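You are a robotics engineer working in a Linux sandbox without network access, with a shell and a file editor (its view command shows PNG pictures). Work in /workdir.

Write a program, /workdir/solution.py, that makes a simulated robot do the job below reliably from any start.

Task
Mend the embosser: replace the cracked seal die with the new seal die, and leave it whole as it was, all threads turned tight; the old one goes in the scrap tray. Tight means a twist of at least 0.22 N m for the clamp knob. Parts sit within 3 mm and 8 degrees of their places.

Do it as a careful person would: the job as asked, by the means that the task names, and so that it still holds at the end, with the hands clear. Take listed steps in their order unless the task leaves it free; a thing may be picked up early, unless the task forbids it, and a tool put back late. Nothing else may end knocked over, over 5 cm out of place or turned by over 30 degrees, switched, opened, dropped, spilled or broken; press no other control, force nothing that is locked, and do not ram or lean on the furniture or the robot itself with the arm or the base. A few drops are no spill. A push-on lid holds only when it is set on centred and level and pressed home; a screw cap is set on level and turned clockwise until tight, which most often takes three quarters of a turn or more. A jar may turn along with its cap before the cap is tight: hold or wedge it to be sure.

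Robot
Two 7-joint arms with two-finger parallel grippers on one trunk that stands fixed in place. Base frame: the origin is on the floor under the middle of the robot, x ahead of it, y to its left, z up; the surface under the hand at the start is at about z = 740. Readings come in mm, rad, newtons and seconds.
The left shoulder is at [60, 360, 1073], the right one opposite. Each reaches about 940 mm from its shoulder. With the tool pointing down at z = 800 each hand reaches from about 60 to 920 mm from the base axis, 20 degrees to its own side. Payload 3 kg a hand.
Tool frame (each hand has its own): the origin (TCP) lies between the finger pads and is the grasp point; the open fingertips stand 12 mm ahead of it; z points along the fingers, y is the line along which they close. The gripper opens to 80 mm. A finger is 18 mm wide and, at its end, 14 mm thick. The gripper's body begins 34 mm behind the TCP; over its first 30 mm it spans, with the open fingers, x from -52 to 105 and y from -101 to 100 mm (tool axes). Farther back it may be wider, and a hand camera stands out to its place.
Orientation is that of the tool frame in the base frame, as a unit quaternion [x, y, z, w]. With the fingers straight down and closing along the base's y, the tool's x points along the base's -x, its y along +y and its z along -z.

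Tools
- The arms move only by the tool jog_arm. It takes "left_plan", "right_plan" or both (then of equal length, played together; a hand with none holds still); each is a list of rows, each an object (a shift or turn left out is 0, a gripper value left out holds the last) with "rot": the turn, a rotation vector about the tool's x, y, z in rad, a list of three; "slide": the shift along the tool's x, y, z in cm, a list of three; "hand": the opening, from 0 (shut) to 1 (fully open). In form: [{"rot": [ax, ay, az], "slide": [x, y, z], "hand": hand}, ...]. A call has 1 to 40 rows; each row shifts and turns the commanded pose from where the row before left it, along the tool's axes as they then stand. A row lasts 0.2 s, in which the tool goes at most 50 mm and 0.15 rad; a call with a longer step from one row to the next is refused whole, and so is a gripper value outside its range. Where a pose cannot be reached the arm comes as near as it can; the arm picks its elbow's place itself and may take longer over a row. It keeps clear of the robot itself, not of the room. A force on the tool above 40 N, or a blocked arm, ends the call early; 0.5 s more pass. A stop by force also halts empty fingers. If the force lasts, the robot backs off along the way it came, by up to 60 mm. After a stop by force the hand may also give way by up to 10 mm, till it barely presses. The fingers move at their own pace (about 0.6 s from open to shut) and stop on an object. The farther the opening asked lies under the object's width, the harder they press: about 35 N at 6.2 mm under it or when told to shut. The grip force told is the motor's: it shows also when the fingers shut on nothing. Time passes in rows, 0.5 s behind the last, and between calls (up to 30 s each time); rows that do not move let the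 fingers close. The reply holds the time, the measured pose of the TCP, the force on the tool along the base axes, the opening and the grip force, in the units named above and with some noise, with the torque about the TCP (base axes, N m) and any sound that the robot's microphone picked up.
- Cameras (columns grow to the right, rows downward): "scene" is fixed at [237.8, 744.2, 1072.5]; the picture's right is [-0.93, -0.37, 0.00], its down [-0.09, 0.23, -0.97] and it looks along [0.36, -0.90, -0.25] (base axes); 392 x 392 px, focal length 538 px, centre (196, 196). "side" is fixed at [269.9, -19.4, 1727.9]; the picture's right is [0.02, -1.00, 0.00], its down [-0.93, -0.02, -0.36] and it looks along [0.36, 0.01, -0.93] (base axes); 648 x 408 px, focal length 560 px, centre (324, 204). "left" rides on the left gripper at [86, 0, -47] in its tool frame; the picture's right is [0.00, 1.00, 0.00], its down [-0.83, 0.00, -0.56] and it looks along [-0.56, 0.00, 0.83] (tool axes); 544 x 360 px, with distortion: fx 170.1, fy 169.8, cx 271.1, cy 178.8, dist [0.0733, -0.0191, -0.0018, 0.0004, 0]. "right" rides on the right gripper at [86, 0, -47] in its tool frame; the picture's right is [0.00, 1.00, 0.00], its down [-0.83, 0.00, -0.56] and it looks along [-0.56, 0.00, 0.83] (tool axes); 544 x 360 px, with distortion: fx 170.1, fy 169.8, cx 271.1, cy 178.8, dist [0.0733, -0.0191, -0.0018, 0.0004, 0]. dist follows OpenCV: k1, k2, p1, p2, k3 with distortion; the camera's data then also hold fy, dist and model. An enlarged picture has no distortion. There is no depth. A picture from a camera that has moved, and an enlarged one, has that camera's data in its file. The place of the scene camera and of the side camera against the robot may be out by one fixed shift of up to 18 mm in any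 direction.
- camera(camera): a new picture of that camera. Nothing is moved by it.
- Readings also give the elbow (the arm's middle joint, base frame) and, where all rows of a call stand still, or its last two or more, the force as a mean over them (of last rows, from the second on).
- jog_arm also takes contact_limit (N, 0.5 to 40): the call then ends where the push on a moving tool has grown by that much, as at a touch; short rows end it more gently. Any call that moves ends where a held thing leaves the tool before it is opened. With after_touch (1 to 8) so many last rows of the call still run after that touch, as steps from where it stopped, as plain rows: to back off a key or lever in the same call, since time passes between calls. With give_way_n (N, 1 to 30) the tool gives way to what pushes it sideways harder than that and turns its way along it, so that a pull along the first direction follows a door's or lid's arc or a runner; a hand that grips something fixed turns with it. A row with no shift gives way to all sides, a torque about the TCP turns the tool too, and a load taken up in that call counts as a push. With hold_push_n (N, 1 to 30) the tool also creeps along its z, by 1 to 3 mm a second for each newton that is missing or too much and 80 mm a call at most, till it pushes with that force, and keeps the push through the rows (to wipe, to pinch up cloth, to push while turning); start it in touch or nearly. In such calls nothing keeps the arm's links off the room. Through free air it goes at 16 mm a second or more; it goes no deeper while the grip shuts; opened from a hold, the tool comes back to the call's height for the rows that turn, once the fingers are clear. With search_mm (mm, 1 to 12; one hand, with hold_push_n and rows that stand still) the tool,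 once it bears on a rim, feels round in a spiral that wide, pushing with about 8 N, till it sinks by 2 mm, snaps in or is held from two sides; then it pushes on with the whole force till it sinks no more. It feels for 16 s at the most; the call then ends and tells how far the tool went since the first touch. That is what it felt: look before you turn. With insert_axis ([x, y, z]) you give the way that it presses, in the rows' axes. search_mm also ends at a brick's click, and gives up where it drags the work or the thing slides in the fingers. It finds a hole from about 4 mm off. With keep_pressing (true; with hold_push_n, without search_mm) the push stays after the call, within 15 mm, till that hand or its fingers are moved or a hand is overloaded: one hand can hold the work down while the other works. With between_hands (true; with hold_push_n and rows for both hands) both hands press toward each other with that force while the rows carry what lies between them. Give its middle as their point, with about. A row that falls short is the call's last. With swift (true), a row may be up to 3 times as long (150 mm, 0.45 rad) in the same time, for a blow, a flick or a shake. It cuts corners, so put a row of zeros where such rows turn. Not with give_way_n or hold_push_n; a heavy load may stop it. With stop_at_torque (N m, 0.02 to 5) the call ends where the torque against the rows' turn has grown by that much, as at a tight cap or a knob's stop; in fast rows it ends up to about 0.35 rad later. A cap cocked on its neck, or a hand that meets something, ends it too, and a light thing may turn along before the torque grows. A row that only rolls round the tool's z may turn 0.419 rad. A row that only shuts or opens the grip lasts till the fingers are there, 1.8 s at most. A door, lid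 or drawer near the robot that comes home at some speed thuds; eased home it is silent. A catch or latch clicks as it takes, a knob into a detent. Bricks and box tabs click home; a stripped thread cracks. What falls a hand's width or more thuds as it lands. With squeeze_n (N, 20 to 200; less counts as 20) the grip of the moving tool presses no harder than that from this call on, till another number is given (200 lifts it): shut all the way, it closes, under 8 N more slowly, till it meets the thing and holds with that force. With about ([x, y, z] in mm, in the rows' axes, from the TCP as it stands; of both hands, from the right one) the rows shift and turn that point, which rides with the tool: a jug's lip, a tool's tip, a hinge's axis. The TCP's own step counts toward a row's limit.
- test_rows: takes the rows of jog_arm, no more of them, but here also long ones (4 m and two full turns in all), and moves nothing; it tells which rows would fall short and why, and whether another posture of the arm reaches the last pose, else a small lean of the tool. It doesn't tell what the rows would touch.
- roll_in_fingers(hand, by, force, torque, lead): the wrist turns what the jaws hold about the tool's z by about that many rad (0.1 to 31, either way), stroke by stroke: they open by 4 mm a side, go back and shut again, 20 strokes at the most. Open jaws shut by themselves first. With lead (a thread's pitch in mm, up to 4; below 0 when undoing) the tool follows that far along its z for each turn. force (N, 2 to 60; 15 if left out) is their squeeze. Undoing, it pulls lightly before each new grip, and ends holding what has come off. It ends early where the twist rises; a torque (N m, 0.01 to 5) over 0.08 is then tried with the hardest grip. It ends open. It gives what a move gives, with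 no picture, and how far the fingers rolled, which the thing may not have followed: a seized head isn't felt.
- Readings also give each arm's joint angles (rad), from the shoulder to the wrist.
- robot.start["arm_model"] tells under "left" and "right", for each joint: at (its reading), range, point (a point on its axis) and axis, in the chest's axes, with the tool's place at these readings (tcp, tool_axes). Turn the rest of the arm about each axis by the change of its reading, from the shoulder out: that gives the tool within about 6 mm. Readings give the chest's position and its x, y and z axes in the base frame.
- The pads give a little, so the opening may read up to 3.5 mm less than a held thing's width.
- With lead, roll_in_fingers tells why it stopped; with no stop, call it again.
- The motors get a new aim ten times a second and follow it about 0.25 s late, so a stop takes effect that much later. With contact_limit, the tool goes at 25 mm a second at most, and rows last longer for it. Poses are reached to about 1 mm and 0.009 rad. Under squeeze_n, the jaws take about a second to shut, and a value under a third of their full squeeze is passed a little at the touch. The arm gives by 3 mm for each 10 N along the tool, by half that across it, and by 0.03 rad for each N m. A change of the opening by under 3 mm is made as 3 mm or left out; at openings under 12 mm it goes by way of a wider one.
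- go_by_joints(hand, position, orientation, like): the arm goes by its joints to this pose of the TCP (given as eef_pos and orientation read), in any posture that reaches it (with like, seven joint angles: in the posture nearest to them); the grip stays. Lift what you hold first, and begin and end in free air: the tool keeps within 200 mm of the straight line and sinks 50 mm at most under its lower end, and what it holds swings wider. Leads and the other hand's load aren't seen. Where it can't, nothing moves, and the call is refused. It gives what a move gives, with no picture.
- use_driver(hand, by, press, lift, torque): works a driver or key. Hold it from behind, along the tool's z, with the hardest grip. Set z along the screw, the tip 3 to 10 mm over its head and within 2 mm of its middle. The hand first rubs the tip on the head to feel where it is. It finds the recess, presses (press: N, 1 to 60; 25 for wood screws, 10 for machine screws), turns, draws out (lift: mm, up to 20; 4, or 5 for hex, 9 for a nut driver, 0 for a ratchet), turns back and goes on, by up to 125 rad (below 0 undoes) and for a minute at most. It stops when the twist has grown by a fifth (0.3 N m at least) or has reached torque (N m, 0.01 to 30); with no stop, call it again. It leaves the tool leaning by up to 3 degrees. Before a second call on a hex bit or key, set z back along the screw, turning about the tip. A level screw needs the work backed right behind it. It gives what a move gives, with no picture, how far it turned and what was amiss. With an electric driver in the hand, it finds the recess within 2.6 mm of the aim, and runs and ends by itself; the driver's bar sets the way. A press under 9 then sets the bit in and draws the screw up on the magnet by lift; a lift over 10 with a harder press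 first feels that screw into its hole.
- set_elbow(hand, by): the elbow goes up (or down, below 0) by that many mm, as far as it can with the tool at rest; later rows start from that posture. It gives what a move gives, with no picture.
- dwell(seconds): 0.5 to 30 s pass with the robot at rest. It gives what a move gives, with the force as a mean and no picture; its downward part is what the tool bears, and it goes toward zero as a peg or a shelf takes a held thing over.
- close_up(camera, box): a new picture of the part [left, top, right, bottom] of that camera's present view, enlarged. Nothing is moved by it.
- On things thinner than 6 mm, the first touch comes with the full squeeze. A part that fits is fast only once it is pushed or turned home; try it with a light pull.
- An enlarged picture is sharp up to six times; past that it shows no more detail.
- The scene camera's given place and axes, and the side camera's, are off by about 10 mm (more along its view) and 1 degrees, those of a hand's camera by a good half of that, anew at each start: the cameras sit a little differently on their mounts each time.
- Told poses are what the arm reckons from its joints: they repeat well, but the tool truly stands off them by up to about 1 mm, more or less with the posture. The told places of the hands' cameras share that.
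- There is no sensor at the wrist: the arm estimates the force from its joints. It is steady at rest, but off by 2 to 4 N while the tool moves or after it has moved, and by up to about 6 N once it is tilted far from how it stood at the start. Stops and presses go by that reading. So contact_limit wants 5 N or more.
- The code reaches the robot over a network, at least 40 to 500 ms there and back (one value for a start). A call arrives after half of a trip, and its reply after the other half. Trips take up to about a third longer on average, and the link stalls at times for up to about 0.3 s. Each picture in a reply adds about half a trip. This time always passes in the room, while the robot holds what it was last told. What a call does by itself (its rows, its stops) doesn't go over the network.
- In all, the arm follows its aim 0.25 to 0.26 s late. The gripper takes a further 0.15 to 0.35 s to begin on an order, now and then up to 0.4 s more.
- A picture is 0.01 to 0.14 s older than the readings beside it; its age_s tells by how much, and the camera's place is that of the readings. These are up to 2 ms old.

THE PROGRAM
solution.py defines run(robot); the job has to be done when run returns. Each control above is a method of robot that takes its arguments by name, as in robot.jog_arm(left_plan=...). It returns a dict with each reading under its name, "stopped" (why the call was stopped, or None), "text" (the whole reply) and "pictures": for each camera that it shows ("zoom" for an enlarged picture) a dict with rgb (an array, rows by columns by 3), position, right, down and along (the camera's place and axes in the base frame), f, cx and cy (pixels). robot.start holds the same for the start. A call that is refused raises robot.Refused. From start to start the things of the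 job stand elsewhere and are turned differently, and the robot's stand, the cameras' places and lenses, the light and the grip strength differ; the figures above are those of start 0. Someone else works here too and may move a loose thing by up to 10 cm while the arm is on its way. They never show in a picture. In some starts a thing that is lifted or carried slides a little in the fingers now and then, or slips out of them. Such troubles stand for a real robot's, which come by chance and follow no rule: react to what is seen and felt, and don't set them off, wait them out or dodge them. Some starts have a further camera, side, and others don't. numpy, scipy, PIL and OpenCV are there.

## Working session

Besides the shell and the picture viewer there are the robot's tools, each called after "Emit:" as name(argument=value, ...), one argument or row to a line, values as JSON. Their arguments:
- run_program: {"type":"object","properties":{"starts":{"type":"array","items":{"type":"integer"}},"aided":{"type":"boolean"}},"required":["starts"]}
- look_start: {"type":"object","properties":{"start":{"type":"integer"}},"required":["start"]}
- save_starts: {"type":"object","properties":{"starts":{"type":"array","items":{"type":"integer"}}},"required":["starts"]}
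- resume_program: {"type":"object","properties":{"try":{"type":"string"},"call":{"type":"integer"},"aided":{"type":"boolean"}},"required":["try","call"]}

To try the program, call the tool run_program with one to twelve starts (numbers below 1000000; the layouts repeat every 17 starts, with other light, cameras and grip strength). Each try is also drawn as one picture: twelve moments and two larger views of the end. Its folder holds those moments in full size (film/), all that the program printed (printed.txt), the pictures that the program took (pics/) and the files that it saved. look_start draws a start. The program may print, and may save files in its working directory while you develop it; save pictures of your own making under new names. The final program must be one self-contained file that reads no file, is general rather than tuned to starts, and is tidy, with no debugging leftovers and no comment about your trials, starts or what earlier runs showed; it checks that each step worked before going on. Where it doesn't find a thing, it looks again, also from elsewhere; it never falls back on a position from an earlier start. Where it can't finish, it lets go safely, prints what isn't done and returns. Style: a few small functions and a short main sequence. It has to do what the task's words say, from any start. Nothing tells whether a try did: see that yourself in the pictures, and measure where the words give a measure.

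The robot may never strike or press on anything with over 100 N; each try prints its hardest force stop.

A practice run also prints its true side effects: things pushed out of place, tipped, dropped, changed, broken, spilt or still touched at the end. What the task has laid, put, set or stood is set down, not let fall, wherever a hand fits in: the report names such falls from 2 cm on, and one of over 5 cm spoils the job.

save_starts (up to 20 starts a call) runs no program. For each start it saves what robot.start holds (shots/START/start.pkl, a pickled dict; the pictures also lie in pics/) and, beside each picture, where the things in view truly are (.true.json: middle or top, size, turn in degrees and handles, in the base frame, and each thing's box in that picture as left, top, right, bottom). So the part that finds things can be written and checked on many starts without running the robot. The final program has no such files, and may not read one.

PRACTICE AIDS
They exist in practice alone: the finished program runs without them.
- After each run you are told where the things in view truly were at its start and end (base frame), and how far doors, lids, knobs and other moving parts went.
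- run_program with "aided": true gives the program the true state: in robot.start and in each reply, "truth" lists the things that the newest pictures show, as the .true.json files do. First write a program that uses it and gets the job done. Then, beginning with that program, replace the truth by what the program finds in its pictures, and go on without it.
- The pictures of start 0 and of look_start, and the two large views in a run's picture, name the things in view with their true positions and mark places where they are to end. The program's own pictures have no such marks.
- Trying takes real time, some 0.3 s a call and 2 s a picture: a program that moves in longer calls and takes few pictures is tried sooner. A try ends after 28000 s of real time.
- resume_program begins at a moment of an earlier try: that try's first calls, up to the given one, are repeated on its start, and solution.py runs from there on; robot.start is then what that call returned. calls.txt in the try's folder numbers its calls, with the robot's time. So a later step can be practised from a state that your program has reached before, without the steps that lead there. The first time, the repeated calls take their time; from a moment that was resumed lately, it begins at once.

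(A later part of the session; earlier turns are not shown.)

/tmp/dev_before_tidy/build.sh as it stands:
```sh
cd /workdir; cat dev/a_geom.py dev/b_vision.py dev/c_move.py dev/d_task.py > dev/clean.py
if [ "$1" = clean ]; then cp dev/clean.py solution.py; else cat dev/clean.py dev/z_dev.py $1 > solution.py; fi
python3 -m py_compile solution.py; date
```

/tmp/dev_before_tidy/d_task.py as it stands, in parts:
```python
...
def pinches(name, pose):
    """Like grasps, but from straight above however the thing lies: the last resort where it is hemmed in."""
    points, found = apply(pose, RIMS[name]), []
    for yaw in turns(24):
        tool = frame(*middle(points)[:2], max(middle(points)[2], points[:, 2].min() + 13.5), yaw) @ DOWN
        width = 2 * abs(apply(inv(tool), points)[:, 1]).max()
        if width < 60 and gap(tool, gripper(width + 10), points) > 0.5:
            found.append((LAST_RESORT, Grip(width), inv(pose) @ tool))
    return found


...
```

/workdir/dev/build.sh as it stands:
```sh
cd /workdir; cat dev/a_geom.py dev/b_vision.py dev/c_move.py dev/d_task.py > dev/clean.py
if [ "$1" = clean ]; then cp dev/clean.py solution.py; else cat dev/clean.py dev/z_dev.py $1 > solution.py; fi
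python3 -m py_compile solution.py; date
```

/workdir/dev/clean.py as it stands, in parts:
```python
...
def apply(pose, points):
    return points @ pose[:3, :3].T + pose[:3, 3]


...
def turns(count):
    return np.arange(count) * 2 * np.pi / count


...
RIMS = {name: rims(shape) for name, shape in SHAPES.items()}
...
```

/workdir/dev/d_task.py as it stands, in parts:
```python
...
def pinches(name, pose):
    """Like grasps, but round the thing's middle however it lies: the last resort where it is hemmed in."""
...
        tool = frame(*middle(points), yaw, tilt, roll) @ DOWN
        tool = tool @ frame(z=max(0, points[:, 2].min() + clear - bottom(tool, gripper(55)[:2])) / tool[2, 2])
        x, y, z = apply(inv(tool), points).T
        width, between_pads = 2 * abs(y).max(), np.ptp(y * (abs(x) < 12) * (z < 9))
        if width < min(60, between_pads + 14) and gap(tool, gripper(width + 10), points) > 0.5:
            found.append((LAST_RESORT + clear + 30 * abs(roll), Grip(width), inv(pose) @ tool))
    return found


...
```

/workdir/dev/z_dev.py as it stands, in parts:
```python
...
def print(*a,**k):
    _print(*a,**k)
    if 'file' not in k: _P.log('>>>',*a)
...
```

```bash
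cd /workdir && cat dev/b_vision.py; cat dev/y_back.py
```

```text
# ---------------------------------------------------------------- seeing

# For each colour: the mix of tones that drops across its edge.
EDGE_WEIGHTS = np.array([[0, 0, 0], [1, 0, 0], [0, 1, 0], [0, 1, 0],
                         [0, 0, -0.6], [1.2, -1.2, 0], [-1, 0, 0], [0, 0, 0.6]])
# How well a drawn colour (row) agrees with a seen one (column).
ALIKE = np.float32([[1, 0, 0, 0, 0.3, 0], [0, 1, 0, 0.5, 0, 0], [0, 0, 1, 0.3, 0, 0], [0, 0.3, 0, 1, 0.5, 0],
                    [0, 0, 0, 0, 1, 0.8], [0, 0, 0, 0, 0.7, 1], [0, 0, 0, 0, 0.5, 1], [0, 0, 1, 0.3, 0, 0]])


class View:
    """A hand camera's picture as tones (red, yellow, light), its geometry, and the screen of other solids in it."""

    def __init__(self, picture, mount, screen=()):
        rgb, f, self.screen = picture["rgb"], picture["f"], list(screen)
        self.f, self.centre, self.mount = f, np.array([picture["cx"], picture["cy"]]) - 0.5, mount
        self.told = rigid(picture["position"], Rotation.from_matrix(
            np.array([picture["right"], picture["down"], picture["along"]]).T))
        if "dist" in picture:
            lens = np.array([[f, 0, picture["cx"]], [0, picture["fy"], picture["cy"]], [0, 0, 1]])
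            plain = np.array([[f, 0, picture["cx"]], [0, f, picture["cy"]], [0, 0, 1]])
            maps = cv2.initUndistortRectifyMap(lens, np.array(picture["dist"], float), None, plain,
                                               rgb.shape[1::-1], cv2.CV_32FC1)
            rgb = cv2.remap(rgb, *maps, cv2.INTER_LINEAR, borderMode=cv2.BORDER_REPLICATE)
        r, g, b = np.moveaxis(cv2.GaussianBlur(rgb.astype(np.float32), (0, 0), 1.0) + 8, 2, 0)
        self.tones = np.log([r / g, g / b, r + g + b])
        self.size = np.array(rgb.shape[1::-1])

    def camera(self):
        return self.told @ screw(self.mount)

    def depth(self, points):
        return apply(inv(self.camera()), points)[..., 2]

    def pixels(self, points):
        seen = apply(inv(self.camera()), points)
        return seen[..., :2] / np.maximum(seen[..., 2:], 5) * self.f + self.centre

    def ground(self, pixel, z):
        """The point at height z that is seen at this pixel."""
        camera = self.camera()
        ray = camera[:3, :3] @ np.r_[(pixel - self.centre) / self.f, 1]
        return camera[:3, 3] + ray * (z - camera[2, 3]) / min(ray[2], -1e-3)

    def sample(self, pixels):
        return np.array([map_coordinates(tone, pixels.T[::-1], order=1, mode="nearest").T for tone in self.tones])

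    def colours(self):
        """Each pixel's colour, judged against the green table; for wide pictures."""
        green = self.tones[1] - self.tones[0]
        table = (green > 0.15) & (green < 0.55) & (self.tones[0] < 0.03)
        red, yellow, light = self.tones - np.median(self.tones[:, table], axis=1)[:, None, None]
        gleam = (light > 0.3) & (yellow > -0.08) & (red > 0.06)
        rules = {BRASS: (yellow > 0.22) & (yellow > red + 0.05) | gleam,
                 BRONZE: (yellow > 0.15) & (red > 0.25),
                 RED: red > np.where(light > -0.1, 0.25, 0.42),
                 BLACK: light < np.where(red - yellow > 0.04, -0.6, -1.3),
                 GREY: red - yellow > 0.16}
        return np.select(list(rules.values()), list(rules), TABLE)


def paint(view, shape, corner=(0, 0), size=None):
    """Draw the solids from the lowest up: an image of their indices, with -1 for the background."""
    canvas = np.full((view.size if size is None else size)[::-1], -1, np.int16)
    for index in np.argsort([corners[:, 2].max() for corners, _ in shape], kind="stable"):
        hull = cv2.convexHull(np.round((view.pixels(shape[index][0]) - corner) * 16).astype(np.int32))
        cv2.fillConvexPoly(canvas, hull, int(index), shift=4)
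    return canvas


def match(view, agreement, shape, window):
    """Slide the drawn shape, with a band of background round it, over the window: best agreement and pixel shift."""
    pixels = view.pixels(corners_of(shape))
    band = int(np.clip(np.ptp(pixels, axis=0).min() / 6, 3, 10))
    corner = np.floor(pixels.min(0)).astype(int) - band - 1
    size = np.ceil(pixels.max(0)).astype(int) + band + 2 - corner
    if size.max() > 500:
        return 0.0, np.zeros(2)
    drawn = np.array([colour for _, colour in shape] + [TABLE])[paint(view, shape, corner, size)]
    body = drawn != TABLE
    rim = cv2.dilate(body.astype(np.uint8), cv2.getStructuringElement(cv2.MORPH_ELLIPSE, (2 * band + 1,) * 2)) > body
    weight = 0.6 * body / max(body.sum(), 1) + 0.4 * rim / max(rim.sum(), 1)
    shift = np.float32([[1, 0, window - corner[0]], [0, 1, window - corner[1]]])
    score = sum(cv2.matchTemplate(cv2.warpAffine(agreement[colour], shift, tuple(size + 2 * window)),
                                  np.float32(weight * (drawn == colour)), cv2.TM_CCORR) for colour in np.unique(drawn))
    _, best, _, where = cv2.minMaxLoc(score)
    return best, np.array(where) - window


def paper(view, colours):
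    """Where the picture shows something wide and white, which is not to be taken for glare on a black part."""
    white = (colours == GREY) & (view.tones[2] > np.median(view.tones[2, colours == TABLE]))
    _, labels, stats, _ = cv2.connectedComponentsWithStats(np.uint8(white))
    return white & (stats[:, 2:4].max(1) > 100)[labels]


def recognise(view, shape, rests, allowed, others):
    """Try the shape in each resting pose on each new blob of its first colour: (agreement, pose), the best first."""
    colours, (anchor, colour), found = view.colours(), shape[0], []
    known = np.array([solid[1] for solid in view.screen + others] + [TABLE])[paint(view, view.screen + others)]
    agreement = ALIKE[:, colours]
    agreement[BLACK, paper(view, colours)] = 0
    agreement[:, (known != TABLE) & (ALIKE[known, colours] > 0.6)] *= 0.4
    agreement[TABLE, known != TABLE] = 1 - agreement[colour, known != TABLE] ** 4
    _, _, stats, centres = cv2.connectedComponentsWithStats(np.uint8(agreement[colour] > 0.75))
    for (stat, pixel), rest in product([blob for blob in zip(stats[1:], centres[1:]) if blob[0][4] > 15], rests):
        centre = apply(rest, middle(anchor))
        place = view.ground(pixel, centre[2])
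        pose = frame(*(place - centre)) @ rest
        full = np.prod(np.ptp(anchor[:, :2], axis=0) * view.f / view.depth(place))
        if 0.15 * full < stat[4] < 5 * full and allowed(pose):
            for window in (int(stat[2:4].max() / 3) + 3, 3):
                score, shift = match(view, agreement, placed(shape, pose), window)
                place = view.ground(view.pixels(place) + shift, place[2])
                pose = frame(*(place - centre)) @ rest
            found.append((score, pose))
    return sorted((guess for guess in found if allowed(guess[1])), key=lambda guess: -guess[0])


def outline(view, shape):
    """Points where the shape's solids meet another colour in the view, with outward normals and colours."""
    solids = shape + view.screen
    canvas, found = paint(view, solids), []
    colours = np.array([colour for _, colour in solids] + [TABLE])
    tops = np.array([corners[:, 2].max() for corners, _ in solids] + [-np.inf])
    for index, (corners, colour) in enumerate(shape):
        hull = corners[cv2.convexHull(np.float32(view.pixels(corners)), returnPoints=False)[:, 0]]
        sides = view.pixels(np.roll(hull, -1, 0)) - view.pixels(hull)
        points, side = along(hull, norm(sides, axis=1), 5)
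        normals = sides[side, ::-1] * [1, -1]
        normals /= norm(normals, axis=1, keepdims=True)
        pixels = view.pixels(points)
        inner, outer = (canvas[tuple(np.clip(np.round(pixels + d * normals), 0, view.size - 1).astype(int).T[::-1])]
                        for d in (-3, 3))
        keep = ((pixels > 6) & (pixels < view.size - 7)).all(1) & (inner == index)
        keep &= (colours[outer] != colour) & (tops[outer] <= tops[index])
        kinds = np.where((colour == FACE) & (colours[outer] != BRASS), BRASS, colour)
        found.append((points[keep], normals[keep], kinds[keep]))
    return [np.concatenate(column) for column in zip(*found)]


def edges(view, shape, reach):
    """For each outline point the strongest edge of its colour within reach: points, normals, pixels, seen."""
    points, normals, colours = outline(view, shape)
    span = np.ceil(reach * view.f / view.depth(corners_of(shape).mean(0)).clip(40)) + 2
    across = np.arange(-span, span + 0.1, 0.5)
    lines = view.pixels(points)[:, None] + across[:, None] * normals[:, None]
    profile = np.einsum("cnk,nc->nk", view.sample(lines), EDGE_WEIGHTS[colours])
    drop = (profile[:, :-4] - profile[:, 4:]) * (1 - 0.5 * (across[2:-2] / span) ** 2)
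    best = drop.argmax(1)
    return points, normals, lines[np.arange(len(points)), best + 2], drop.max(1) > 0.06


def fit(views, shape, pose, spread, reaches=(6, 5, 4, 3, 2, 1.5, 1.2), mount=None):
    """Pull the shape's outline onto the edges: the share of the outline that is then seen, and the pose.

    spread tells how freely the shape may shift and turn along the base's axes. With mount, the views'
    camera mount is corrected as well.
    """
    spread = np.r_[spread, [] if mount is None else [5, 5, 8, 0.01, 0.01, 0.01]]
    pivot = frame(*apply(pose, middle(corners_of(shape))))

    def moved(x):
        if mount is not None:
            mount[:] = (x * spread)[6:]
        return pivot @ screw((x * spread)[:6]) @ inv(pivot) @ pose

    def misses(x):
        now = moved(x)
        return np.concatenate([((view.pixels(apply(now, points)) - pixels) * normals).sum(1)[seen]
                               * view.depth(now[:3, 3]).clip(60) / view.f
                               for view, points, normals, pixels, seen in marks])

    x = np.zeros(len(spread))
    for reach in reaches:
        now, marks = moved(x), []
        for view in views:
            points, *rest = edges(view, placed(shape, now), reach)
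            marks.append((view, apply(inv(now), points), *rest))
        miss = misses(x)
        slopes = np.array([misses(x + 1e-3 * step) - miss for step in np.eye(len(x))]).T * 1e3
        step = np.zeros_like(x)
        for _ in range(6):
            weighted = slopes.T / (1 + ((miss + slopes @ step) * 4 / reach) ** 2)
            step = -np.linalg.solve(weighted @ slopes + np.eye(len(x)), weighted @ miss + x)
        x = x + step
    return np.sum(abs(misses(x)) < 0.8) / max(sum(len(mark[1]) for mark in marks), 40), moved(x)


def best_fit(views, shape, guesses, *options):
    return max((fit(views, shape, guess, *options) for guess in guesses), key=lambda found: found[0])


def marked(views, name, pose):
    """How clearly a part's mark shows where this pose would have it: over 0 if it does, 0 if it is out of view."""
    face, radii, contrast = MARKS[name]
    rings = apply(pose @ face, np.array([prism(disc(radius), 0) for radius in radii]))
    sights = [(view, apply(inv(pose @ face), view.camera()[:3, 3])) for view in views]
    lights = [view.sample(view.pixels(rings))[2] for view, eye in sights if eye[2] > 0.35 * norm(eye)]
    return max((np.median(np.median(light, axis=0) - light.min(0)) - contrast for light in lights), default=0)

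# ---- practice only: lets the knob or the new die tumble right beside the embosser, to exercise the recovery
_put=put; _rng=[None]; _DROPS=set()
def put(cell,name,where):
    if _rng[0] is None:
        _rng[0]=np.random.default_rng(int(cell.robot.start['pictures']['left']['rgb'].sum())%100000+1)
        _DROPS.update([('knob','table'),[('old die','tray'),('new die','embosser')][int(_rng[0].integers(2))],('knob','embosser')])
    r=_rng[0]
    if (name,where) in _DROPS:
        _DROPS.discard((name,where)); grip=cell.held.grip; pts=cell.obstacles()
        load=apply(cell.held.inside,RIMS[name]); boxes=np.r_[gripper(cell.opening()+14),[[load.min(0),load.max(0)]]]
        for _ in range(3000):
            x=r.uniform(62,82); y=r.choice([-1,1])*r.uniform(5,44)
            p=cell.base@frame(x,y,r.uniform(50,120),r.uniform(-3.14,3.14))@DOWN
            if strain(cell.hand,p)<1 and gap(p,boxes,pts)>6: break
        else: return _put(cell,name,where)
        cell.travel(raised(p,40)); cell.move(p,10)
        held,cell.held=cell.held,None; pose=cell.tool()@held.inside
        cell.grip(grip.width+14)
        cell.lose(name,raised(pose,-max(0,hovering(apply(pose,RIMS[name]),cell.solids()))))
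        _P.log('!!!!! TEST DROP',name,where,np.round(pose[:3,3]-cell.base[:3,3]))
        cell.move(raised(p,25))
        raise Mishap(f'test drop of the {name} on the way to the {where}')
    return _put(cell,name,where)
```

```bash
cd /workdir && grep -n "0.26, 0.26, -0.52" dev/d_task.py; python3 - <<'E'
p='dev/d_task.py'; s=open(p).read()
old='''    points, found = apply(pose, RIMS[name]), []
    for yaw, tilt, roll, clear in product(turns(24), (0, -0.26, 0.26, -0.52, 0.52), (0, -0.26, 0.26), (1.5, 8.5)):
'''
new='''    points, slants, found = apply(pose, RIMS[name]), (0, -0.26, 0.26, -0.52, 0.52), []
    for yaw, tilt, roll, clear in product(turns(24), slants, slants, (1.5, 8.5)):
'''
if old in s:
    open(p,'w').write(s.replace(old,new)); print('applied')
else: print('already' if new in s else 'NOT FOUND')
E
bash dev/build.sh dev/y_back.py
```

```text
233:    for yaw, tilt, roll, clear in product(turns(24), (0, -0.26, 0.26, -0.52, 0.52), (0, -0.26, 0.26), (1.5, 8.5)):
applied
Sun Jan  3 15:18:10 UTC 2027
```

Emit:
run_program(
  starts=[88,87,86,85],
  aided=true,
)

```text
start 88: the program ran to its end; ended at 3973 s after 1058 calls; force stops 0; side effects: none; picture: runs/058_start88/film.png
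truly, at the start (base frame, mm): seal die middle [613.0, 100.0, 748.0], turned -98.0 degrees; embosser head middle [680.0, 0.0, 806.0], turned -90.0 degrees; clamp knob middle [720.0, 0.0, 842.0], turned -90.0 degrees; cracked seal die middle [642.0, 0.0, 768.0], turned -90.0 degrees; scrap tray top [675.0, 280.0, 744.0], turned -90.0 degrees; embosser plunger middle [640.0, 0.0, 815.0], slid to -0.0 (shut 0.0, open 4.0); leaflet middle [907.0, -1.0, 873.0], turned -97.0 degrees; scrap tray middle [675.0, 280.0, 754.0], turned -90.0 degrees
truly, at the end (base frame, mm): seal die middle [643.0, 0.0, 768.0], turned -90.0 degrees; embosser head middle [680.0, 0.0, 806.0], turned -90.0 degrees; clamp knob middle [720.0, 0.0, 842.0], turned -169.0 degrees; cracked seal die middle [677.0, 282.0, 752.0], turned -60.0 degrees; scrap tray top [675.0, 280.0, 744.0], turned -90.0 degrees; scrap tray middle [675.0, 280.0, 754.0], turned -90.0 degrees
truly, parts that move: embosser plunger slides from 0 (shut) to 4 (open) mm: -0 at the start, -0 to -0 on the way, -0 at the end
Trying again: test drop of the knob on the way to the table
Trying again: the knob cannot be reached
Trying again: the knob could not be measured
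Trying again: the knob could not be measured
Trying again: the knob cannot be reached
Trying again: the fingers met something over the knob
Trying again: the knob could not be measured
Trying again: the knob cannot be reached
Trying again: the knob could not be measured
Trying again: the knob could not be measured
Trying again: the knob could not be measured
Trying again: test drop of the new die on the way to the embosser
Trying again: test drop of the knob on the way to the embosser
The embosser is mended.

start 87: the program ran to its end; ended at 611 s after 157 calls; force stops 0; side effects: none; picture: runs/058_start87/film.png
truly, at the start (base frame, mm): seal die middle [666.0, 124.0, 748.0], turned 116.0 degrees; embosser head middle [730.0, 0.0, 806.0], turned -90.0 degrees; clamp knob middle [770.0, 0.0, 842.0], turned -90.0 degrees; cracked seal die middle [692.0, 0.0, 768.0], turned -90.0 degrees; scrap tray top [725.0, 280.0, 744.0], turned -90.0 degrees; scrap tray middle [725.0, 280.0, 754.0], turned -90.0 degrees; embosser plunger middle [690.0, 0.0, 815.0], slid to -0.0 (shut 0.0, open 4.0)
truly, at the end (base frame, mm): seal die middle [693.0, 0.0, 768.0], turned -91.0 degrees; embosser head middle [730.0, 0.0, 806.0], turned -90.0 degrees; clamp knob middle [770.0, 0.0, 842.0], turned -101.0 degrees; cracked seal die middle [728.0, 279.0, 752.0], turned -120.0 degrees; scrap tray top [725.0, 280.0, 744.0], turned -90.0 degrees; scrap tray middle [725.0, 280.0, 754.0], turned -90.0 degrees
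truly, parts that move: embosser plunger slides from 0 (shut) to 4 (open) mm: -0 at the start, -0 to -0 on the way, -0 at the end
Trying again: the new die has been moved
The embosser is mended.

start 86: the program ran to its end; ended at 1040 s after 381 calls; force stops 0; side effects: none; picture: runs/058_start86/film.png
truly, at the start (base frame, mm): seal die middle [793.0, -17.0, 748.0], turned 139.0 degrees; embosser head middle [680.0, -50.0, 806.0], turned -90.0 degrees; clamp knob middle [720.0, -50.0, 842.0], turned -90.0 degrees; cracked seal die middle [642.0, -50.0, 768.0], turned -90.0 degrees; scrap tray top [675.0, 230.0, 744.0], turned -90.0 degrees; embosser plunger middle [640.0, -50.0, 815.0], slid to -0.0 (shut 0.0, open 4.0); scrap tray middle [675.0, 230.0, 754.0], turned -90.0 degrees
truly, at the end (base frame, mm): seal die middle [643.0, -51.0, 768.0], turned -89.0 degrees; embosser head middle [680.0, -50.0, 806.0], turned -90.0 degrees; clamp knob middle [720.0, -50.0, 842.0], turned 8.0 degrees; cracked seal die middle [679.0, 228.0, 752.0], turned -119.0 degrees; scrap tray top [675.0, 230.0, 744.0], turned -90.0 degrees; scrap tray middle [675.0, 230.0, 754.0], turned -90.0 degrees
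truly, parts that move: embosser plunger slides from 0 (shut) to 4 (open) mm: -0 at the start, -0 to -0 on the way, -0 at the end
Trying again: test drop of the knob on the way to the table
Trying again: test drop of the new die on the way to the embosser
Trying again: the arm stopped short of its goal
Trying again: the new die slipped out of the fingers
Trying again: the new die slipped out of the fingers
Trying again: test drop of the knob on the way to the embosser
Trying again: the fingers met something over the knob
Trying again: the fingers met something over the knob
The embosser is mended.

start 85: the program ran to its end; ended at 1200 s after 441 calls; force stops 0; side effects: none; picture: runs/058_start85/film.png
truly, at the start (base frame, mm): seal die middle [587.0, -179.0, 748.0], turned 122.0 degrees; embosser head middle [630.0, -50.0, 806.0], turned -90.0 degrees; clamp knob middle [670.0, -50.0, 842.0], turned -90.0 degrees; cracked seal die middle [592.0, -50.0, 768.0], turned -90.0 degrees; scrap tray top [625.0, 230.0, 744.0], turned -90.0 degrees; embosser plunger middle [590.0, -50.0, 815.0], slid to -0.0 (shut 0.0, open 4.0); scrap tray middle [625.0, 230.0, 754.0], turned -90.0 degrees
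truly, at the end (base frame, mm): seal die middle [592.0, -50.0, 768.0], turned -90.0 degrees; embosser head middle [630.0, -50.0, 806.0], turned -90.0 degrees; clamp knob middle [670.0, -50.0, 842.0], turned -101.0 degrees; cracked seal die middle [627.0, 229.0, 752.0], turned -123.0 degrees; scrap tray top [625.0, 230.0, 744.0], turned -90.0 degrees; scrap tray middle [625.0, 230.0, 754.0], turned -90.0 degrees
truly, parts that move: embosser plunger slides from 0 (shut) to 4 (open) mm: -0 at the start, -0 to -0 on the way, -0 at the end
Trying again: test drop of the knob on the way to the table
Trying again: the head slipped out of the fingers
Trying again: the new die slipped out of the fingers
Trying again: test drop of the knob on the way to the embosser
Trying again: the knob slipped out of the fingers
Trying again: the arm stopped short of its goal
Trying again: the arm stopped short of its goal
Trying again: the arm stopped short of its goal
The embosser is mended.
```

```bash
cd /workdir && bash dev/build.sh clean && awk 'length>120' solution.py | wc -l && cp solution.py dev/final_059.py && grep -n -i "truth\|open(\|practice\|_P\.\|TEST DROP" solution.py; tail -20 solution.py; python3 -m pyflakes solution.py 2>&1 | head
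```

```text
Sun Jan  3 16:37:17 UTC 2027
0
            cell.feel(raised(cell.tool(), TABLE_Z + 13 - cell.tool()[2, 3]), 6)
            let_go(cell, cell.tool() @ cell.held.inside)
        cell.stand_back()


STEPS = [("knob", "table"), ("head", "table"), ("old die", "tray"),
         ("new die", "embosser"), ("head", "embosser"), ("knob", "embosser")]


def run(robot):
    cell, steps = Cell(robot), list(STEPS)
    try:
        survey(cell, ["base", "tray", "new die"])
        while steps:
            bring(cell, *steps[0])
            steps.pop(0)
        print("The embosser is mended.")
    except (Mishap, Failure) as trouble:
        print(f"Stopped: {trouble}. Not done:", ", ".join(f"{name} to the {where}" for name, where in steps))
    withdraw(cell)
python3.13: No module named pyflakes
```

Emit:
run_program(
  starts=[196,197,198,199,200,201,202,203,204,205,206,207],
)

```text
start 196: the program ran to its end; ended at 608 s after 147 calls; force stops 0; side effects: none; picture: runs/059_start196/film.png
truly, at the start (base frame, mm): seal die middle [704.0, -256.0, 748.0], turned 119.0 degrees; embosser head middle [730.0, -100.0, 806.0], turned -90.0 degrees; clamp knob middle [770.0, -100.0, 842.0], turned -90.0 degrees; cracked seal die middle [692.0, -100.0, 768.0], turned -90.0 degrees; scrap tray top [725.0, 180.0, 744.0], turned -90.0 degrees; embosser plunger middle [690.0, -100.0, 815.0], slid to -0.0 (shut 0.0, open 4.0); scrap tray middle [725.0, 180.0, 754.0], turned -90.0 degrees
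truly, at the end (base frame, mm): seal die middle [693.0, -100.0, 768.0], turned -91.0 degrees; embosser head middle [730.0, -100.0, 806.0], turned -90.0 degrees; clamp knob middle [770.0, -100.0, 842.0], turned -168.0 degrees; cracked seal die middle [728.0, 179.0, 752.0], turned -120.0 degrees; scrap tray top [725.0, 180.0, 744.0], turned -90.0 degrees; scrap tray middle [725.0, 180.0, 754.0], turned -90.0 degrees
truly, parts that move: embosser plunger slides from 0 (shut) to 4 (open) mm: -0 at the start, -0 to -0 on the way, -0 at the end
The embosser is mended.

start 197: the program ran to its end; ended at 611 s after 168 calls; force stops 0; side effects: none; picture: runs/059_start197/film.png
truly, at the start (base frame, mm): seal die middle [600.0, -131.0, 748.0], turned 179.0 degrees; embosser head middle [730.0, -150.0, 806.0], turned -90.0 degrees; clamp knob middle [770.0, -150.0, 842.0], turned -90.0 degrees; cracked seal die middle [692.0, -150.0, 768.0], turned -90.0 degrees; scrap tray top [725.0, 130.0, 744.0], turned -90.0 degrees; scrap tray middle [725.0, 130.0, 754.0], turned -90.0 degrees; embosser plunger middle [690.0, -150.0, 815.0], slid to -0.0 (shut 0.0, open 4.0)
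truly, at the end (base frame, mm): seal die middle [693.0, -150.0, 768.0], turned -89.0 degrees; embosser head middle [730.0, -150.0, 806.0], turned -90.0 degrees; clamp knob middle [770.0, -150.0, 842.0], turned -36.0 degrees; cracked seal die middle [727.0, 130.0, 752.0], turned -120.0 degrees; scrap tray top [725.0, 130.0, 744.0], turned -90.0 degrees; embosser plunger middle [690.0, -150.0, 815.0], slid to -0.0 (shut 0.0, open 4.0)
truly, parts that move: embosser plunger slides from 0 (shut) to 4 (open) mm: -0 at the start, -0 to -0 on the way, -0 at the end
The embosser is mended.

start 198: the program ran to its end; ended at 562 s after 147 calls; force stops 0; side effects: none; picture: runs/059_start198/film.png
truly, at the start (base frame, mm): seal die middle [751.0, 44.0, 748.0], turned -135.0 degrees; embosser head middle [730.0, -100.0, 806.0], turned -90.0 degrees; clamp knob middle [770.0, -100.0, 842.0], turned -90.0 degrees; cracked seal die middle [692.0, -100.0, 768.0], turned -90.0 degrees; scrap tray top [725.0, 180.0, 744.0], turned -90.0 degrees; embosser plunger middle [690.0, -100.0, 815.0], slid to -0.0 (shut 0.0, open 4.0); scrap tray middle [725.0, 180.0, 754.0], turned -90.0 degrees
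truly, at the end (base frame, mm): seal die middle [692.0, -100.0, 768.0], turned -92.0 degrees; embosser head middle [730.0, -100.0, 806.0], turned -90.0 degrees; clamp knob middle [770.0, -100.0, 842.0], turned -168.0 degrees; cracked seal die middle [728.0, 179.0, 752.0], turned -120.0 degrees; scrap tray top [725.0, 180.0, 744.0], turned -90.0 degrees; scrap tray middle [725.0, 180.0, 754.0], turned -90.0 degrees
truly, parts that move: embosser plunger slides from 0 (shut) to 4 (open) mm: -0 at the start, -0 to -0 on the way, -0 at the end
The embosser is mended.

start 199: the program ran to its end; ended at 602 s after 140 calls; force stops 0; side effects: none; picture: runs/059_start199/film.png
truly, at the start (base frame, mm): seal die middle [440.0, -73.0, 748.0], turned -60.0 degrees; embosser head middle [580.0, -150.0, 806.0], turned -90.0 degrees; clamp knob middle [620.0, -150.0, 842.0], turned -90.0 degrees; cracked seal die middle [542.0, -150.0, 768.0], turned -90.0 degrees; scrap tray top [575.0, 130.0, 744.0], turned -90.0 degrees; embosser plunger middle [540.0, -150.0, 815.0], slid to -0.0 (shut 0.0, open 4.0); scrap tray middle [575.0, 130.0, 754.0], turned -90.0 degrees
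truly, at the end (base frame, mm): seal die middle [543.0, -149.0, 768.0], turned -91.0 degrees; embosser head middle [580.0, -150.0, 806.0], turned -90.0 degrees; clamp knob middle [620.0, -150.0, 842.0], turned -165.0 degrees; cracked seal die middle [578.0, 128.0, 752.0], turned -120.0 degrees; scrap tray top [575.0, 130.0, 744.0], turned -90.0 degrees; embosser plunger middle [540.0, -150.0, 815.0], slid to -0.0 (shut 0.0, open 4.0); scrap tray middle [575.0, 130.0, 754.0], turned -90.0 degrees
truly, parts that move: embosser plunger slides from 0 (shut) to 4 (open) mm: -0 at the start, -0 to -0 on the way, -0 at the end
Trying again: the new die has been moved
The embosser is mended.

start 200: the program ran to its end; ended at 570 s after 147 calls; force stops 0; side effects: none; picture: runs/059_start200/film.png
truly, at the start (base frame, mm): seal die middle [722.0, -228.0, 748.0], turned 6.0 degrees; embosser head middle [680.0, -50.0, 806.0], turned -90.0 degrees; clamp knob middle [720.0, -50.0, 842.0], turned -90.0 degrees; cracked seal die middle [642.0, -50.0, 768.0], turned -90.0 degrees; scrap tray top [675.0, 230.0, 744.0], turned -90.0 degrees; scrap tray middle [675.0, 230.0, 754.0], turned -90.0 degrees; embosser plunger middle [640.0, -50.0, 815.0], slid to -0.0 (shut 0.0, open 4.0)
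truly, at the end (base frame, mm): seal die middle [643.0, -49.0, 768.0], turned -91.0 degrees; embosser head middle [680.0, -50.0, 806.0], turned -90.0 degrees; clamp knob middle [720.0, -50.0, 842.0], turned 144.0 degrees; cracked seal die middle [678.0, 228.0, 752.0], turned -121.0 degrees; scrap tray top [675.0, 230.0, 744.0], turned -90.0 degrees; scrap tray middle [675.0, 230.0, 754.0], turned -90.0 degrees
truly, parts that move: embosser plunger slides from 0 (shut) to 4 (open) mm: -0 at the start, -0 to -0 on the way, -0 at the end
The embosser is mended.

start 201: the program ran to its end; ended at 595 s after 164 calls; force stops 0; side effects: none; picture: runs/059_start201/film.png
truly, at the start (base frame, mm): seal die middle [517.0, -133.0, 748.0], turned 104.0 degrees; embosser head middle [630.0, 0.0, 806.0], turned -90.0 degrees; clamp knob middle [670.0, 0.0, 842.0], turned -90.0 degrees; cracked seal die middle [592.0, 0.0, 768.0], turned -90.0 degrees; scrap tray top [625.0, 280.0, 744.0], turned -90.0 degrees; embosser plunger middle [590.0, 0.0, 815.0], slid to -0.0 (shut 0.0, open 4.0); scrap tray middle [625.0, 280.0, 754.0], turned -90.0 degrees
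truly, at the end (base frame, mm): seal die middle [592.0, -1.0, 768.0], turned -91.0 degrees; embosser head middle [630.0, 0.0, 806.0], turned -90.0 degrees; clamp knob middle [670.0, 0.0, 842.0], turned 80.0 degrees; cracked seal die middle [627.0, 278.0, 752.0], turned -119.0 degrees; scrap tray top [625.0, 280.0, 744.0], turned -90.0 degrees; scrap tray middle [625.0, 280.0, 754.0], turned -90.0 degrees
truly, parts that move: embosser plunger slides from 0 (shut) to 4 (open) mm: -0 at the start, -0 to -0 on the way, -0 at the end
Trying again: the new die slipped out of the fingers
The embosser is mended.

start 202: the program ran to its end; ended at 601 s after 147 calls; force stops 0; side effects: none; picture: runs/059_start202/film.png
truly, at the start (base frame, mm): seal die middle [729.0, -302.0, 748.0], turned -66.0 degrees; embosser head middle [630.0, -50.0, 806.0], turned -90.0 degrees; clamp knob middle [670.0, -50.0, 842.0], turned -90.0 degrees; cracked seal die middle [592.0, -50.0, 768.0], turned -90.0 degrees; scrap tray top [625.0, 230.0, 744.0], turned -90.0 degrees; embosser plunger middle [590.0, -50.0, 815.0], slid to -0.0 (shut 0.0, open 4.0); scrap tray middle [625.0, 230.0, 754.0], turned -90.0 degrees; leaflet middle [882.0, 14.0, 873.0], turned -96.0 degrees
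truly, at the end (base frame, mm): seal die middle [593.0, -50.0, 768.0], turned -90.0 degrees; embosser head middle [630.0, -50.0, 806.0], turned -90.0 degrees; clamp knob middle [670.0, -50.0, 842.0], turned 80.0 degrees; cracked seal die middle [627.0, 229.0, 752.0], turned -119.0 degrees; scrap tray top [625.0, 230.0, 744.0], turned -90.0 degrees; scrap tray middle [625.0, 230.0, 754.0], turned -90.0 degrees
truly, parts that move: embosser plunger slides from 0 (shut) to 4 (open) mm: -0 at the start, -0 to -0 on the way, -0 at the end
The embosser is mended.

start 203: the program ran to its end; ended at 612 s after 147 calls; force stops 0; side effects: none; picture: runs/059_start203/film.png
truly, at the start (base frame, mm): seal die middle [546.0, -77.0, 748.0], turned 130.0 degrees; embosser head middle [630.0, 50.0, 806.0], turned -90.0 degrees; clamp knob middle [670.0, 50.0, 842.0], turned -90.0 degrees; cracked seal die middle [592.0, 50.0, 768.0], turned -90.0 degrees; scrap tray top [625.0, 330.0, 744.0], turned -90.0 degrees; embosser plunger middle [590.0, 50.0, 815.0], slid to -0.0 (shut 0.0, open 4.0); scrap tray middle [625.0, 330.0, 754.0], turned -90.0 degrees
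truly, at the end (base frame, mm): seal die middle [592.0, 49.0, 768.0], turned -90.0 degrees; embosser head middle [630.0, 50.0, 806.0], turned -90.0 degrees; clamp knob middle [670.0, 50.0, 842.0], turned 32.0 degrees; cracked seal die middle [629.0, 328.0, 752.0], turned -121.0 degrees; scrap tray middle [625.0, 330.0, 754.0], turned -90.0 degrees
truly, parts that move: embosser plunger slides from 0 (shut) to 4 (open) mm: -0 at the start, -0 to -0 on the way, -0 at the end
The embosser is mended.

start 204: the program ran to its end; ended at 564 s after 145 calls; force stops 0; side effects: none; picture: runs/059_start204/film.png
truly, at the start (base frame, mm): seal die middle [587.0, -179.0, 748.0], turned 122.0 degrees; embosser head middle [630.0, -50.0, 806.0], turned -90.0 degrees; clamp knob middle [670.0, -50.0, 842.0], turned -90.0 degrees; cracked seal die middle [592.0, -50.0, 768.0], turned -90.0 degrees; scrap tray top [625.0, 230.0, 744.0], turned -90.0 degrees; embosser plunger middle [590.0, -50.0, 815.0], slid to -0.0 (shut 0.0, open 4.0); scrap tray middle [625.0, 230.0, 754.0], turned -90.0 degrees
truly, at the end (base frame, mm): seal die middle [593.0, -50.0, 768.0], turned -92.0 degrees; embosser head middle [630.0, -50.0, 806.0], turned -90.0 degrees; clamp knob middle [670.0, -50.0, 842.0], turned -55.0 degrees; cracked seal die middle [628.0, 228.0, 752.0], turned -120.0 degrees; scrap tray top [625.0, 230.0, 744.0], turned -90.0 degrees; scrap tray middle [625.0, 230.0, 754.0], turned -90.0 degrees
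truly, parts that move: embosser plunger slides from 0 (shut) to 4 (open) mm: -0 at the start, -0 to -0 on the way, -0 at the end
The embosser is mended.

start 205: the program ran to its end; ended at 692 s after 217 calls; force stops 0; side effects: none; picture: runs/059_start205/film.png
truly, at the start (base frame, mm): seal die middle [793.0, -17.0, 748.0], turned 139.0 degrees; embosser head middle [680.0, -50.0, 806.0], turned -90.0 degrees; clamp knob middle [720.0, -50.0, 842.0], turned -90.0 degrees; cracked seal die middle [642.0, -50.0, 768.0], turned -90.0 degrees; scrap tray top [675.0, 230.0, 744.0], turned -90.0 degrees; embosser plunger middle [640.0, -50.0, 815.0], slid to -0.0 (shut 0.0, open 4.0); scrap tray middle [675.0, 230.0, 754.0], turned -90.0 degrees
truly, at the end (base frame, mm): seal die middle [642.0, -51.0, 768.0], turned -91.0 degrees; embosser head middle [680.0, -50.0, 806.0], turned -90.0 degrees; clamp knob middle [720.0, -50.0, 842.0], turned 55.0 degrees; cracked seal die middle [678.0, 229.0, 752.0], turned -119.0 degrees; scrap tray top [675.0, 230.0, 744.0], turned -90.0 degrees; scrap tray middle [675.0, 230.0, 754.0], turned -90.0 degrees
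truly, parts that move: embosser plunger slides from 0 (shut) to 4 (open) mm: -0 at the start, -0 to -0 on the way, -0 at the end
Trying again: the head slipped out of the fingers
Trying again: the new die has been moved
Trying again: the new die slipped out of the fingers
The embosser is mended.

start 206: the program ran to its end; ended at 596 s after 145 calls; force stops 0; side effects: none; picture: runs/059_start206/film.png
truly, at the start (base frame, mm): seal die middle [666.0, 124.0, 748.0], turned 116.0 degrees; embosser head middle [730.0, 0.0, 806.0], turned -90.0 degrees; clamp knob middle [770.0, 0.0, 842.0], turned -90.0 degrees; cracked seal die middle [692.0, 0.0, 768.0], turned -90.0 degrees; scrap tray top [725.0, 280.0, 744.0], turned -90.0 degrees; embosser plunger middle [690.0, 0.0, 815.0], slid to -0.0 (shut 0.0, open 4.0); scrap tray middle [725.0, 280.0, 754.0], turned -90.0 degrees; leaflet middle [936.0, -20.0, 873.0], turned -99.0 degrees
truly, at the end (base frame, mm): seal die middle [692.0, 0.0, 768.0], turned -89.0 degrees; embosser head middle [730.0, 0.0, 806.0], turned -90.0 degrees; clamp knob middle [770.0, 0.0, 842.0], turned -100.0 degrees; cracked seal die middle [728.0, 278.0, 752.0], turned -120.0 degrees; scrap tray top [725.0, 280.0, 744.0], turned -90.0 degrees; scrap tray middle [725.0, 280.0, 754.0], turned -90.0 degrees
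truly, parts that move: embosser plunger slides from 0 (shut) to 4 (open) mm: -0 at the start, -0 to -0 on the way, -0 at the end
The embosser is mended.

start 207: the program ran to its end; ended at 568 s after 143 calls; force stops 0; side effects: none; picture: runs/059_start207/film.png
truly, at the start (base frame, mm): seal die middle [613.0, 100.0, 748.0], turned -98.0 degrees; embosser head middle [680.0, 0.0, 806.0], turned -90.0 degrees; clamp knob middle [720.0, 0.0, 842.0], turned -90.0 degrees; cracked seal die middle [642.0, 0.0, 768.0], turned -90.0 degrees; scrap tray top [675.0, 280.0, 744.0], turned -90.0 degrees; embosser plunger middle [640.0, 0.0, 815.0], slid to -0.0 (shut 0.0, open 4.0); scrap tray middle [675.0, 280.0, 754.0], turned -90.0 degrees; leaflet middle [907.0, -1.0, 873.0], turned -97.0 degrees
truly, at the end (base frame, mm): seal die middle [643.0, 0.0, 768.0], turned -90.0 degrees; embosser head middle [680.0, 0.0, 806.0], turned -90.0 degrees; clamp knob middle [720.0, 0.0, 842.0], turned -122.0 degrees; cracked seal die middle [678.0, 279.0, 752.0], turned -120.0 degrees; scrap tray top [675.0, 280.0, 744.0], turned -90.0 degrees; scrap tray middle [675.0, 280.0, 754.0], turned -90.0 degrees
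truly, parts that move: embosser plunger slides from 0 (shut) to 4 (open) mm: -0 at the start, -0 to -0 on the way, -0 at the end
The embosser is mended.
```

```bash
cd /workdir && cmp solution.py dev/final_059.py && cat dev/ends.py && python3 dev/ends.py 059 && ls runs/059_start205 && tail -12 runs/059_start205/calls.txt | cut -c1-400
```

```text
# last enlarged picture (the seated knob) and the end scene of each try of a run
import glob,sys,cv2,numpy as np
ims=[]
for d in sorted(glob.glob(f'/workdir/runs/{int(sys.argv[1]):03d}_start*')):
    z=cv2.imread(sorted(glob.glob(d+'/pics/*zoom.png'),key=lambda f:int(f.split('/')[-1].split('_')[0]))[-1])[:,92:452]
    e=cv2.imread(sorted(glob.glob(d+'/film/*.png'))[-1])
    im=np.hstack([cv2.resize(e,(300,300),interpolation=cv2.INTER_AREA),cv2.resize(z,(300,300),interpolation=cv2.INTER_AREA)[:,50:250]])
    cv2.putText(im,d.split('start')[-1],(3,16),0,0.6,(0,255,255),2); ims.append(im)
while len(ims)%3: ims.append(ims[0]*0)
cv2.imwrite('/tmp/m.png',np.vstack([np.hstack(ims[i:i+3]) for i in range(0,len(ims),3)]))
calls.txt
film
film.png
pics
printed.txt
solution.py
206 503.6 s close_up
207 504.7 s jog_arm
208 506.6 s jog_arm
209 507.9 s jog_arm
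210 508.9 s jog_arm
211 576.1 s roll_in_fingers
212 641.0 s roll_in_fingers
213 684.6 s roll_in_fingers
214 686.2 s jog_arm
215 686.3 s close_up
216 687.9 s jog_arm
217 691.7 s jog_arm
```

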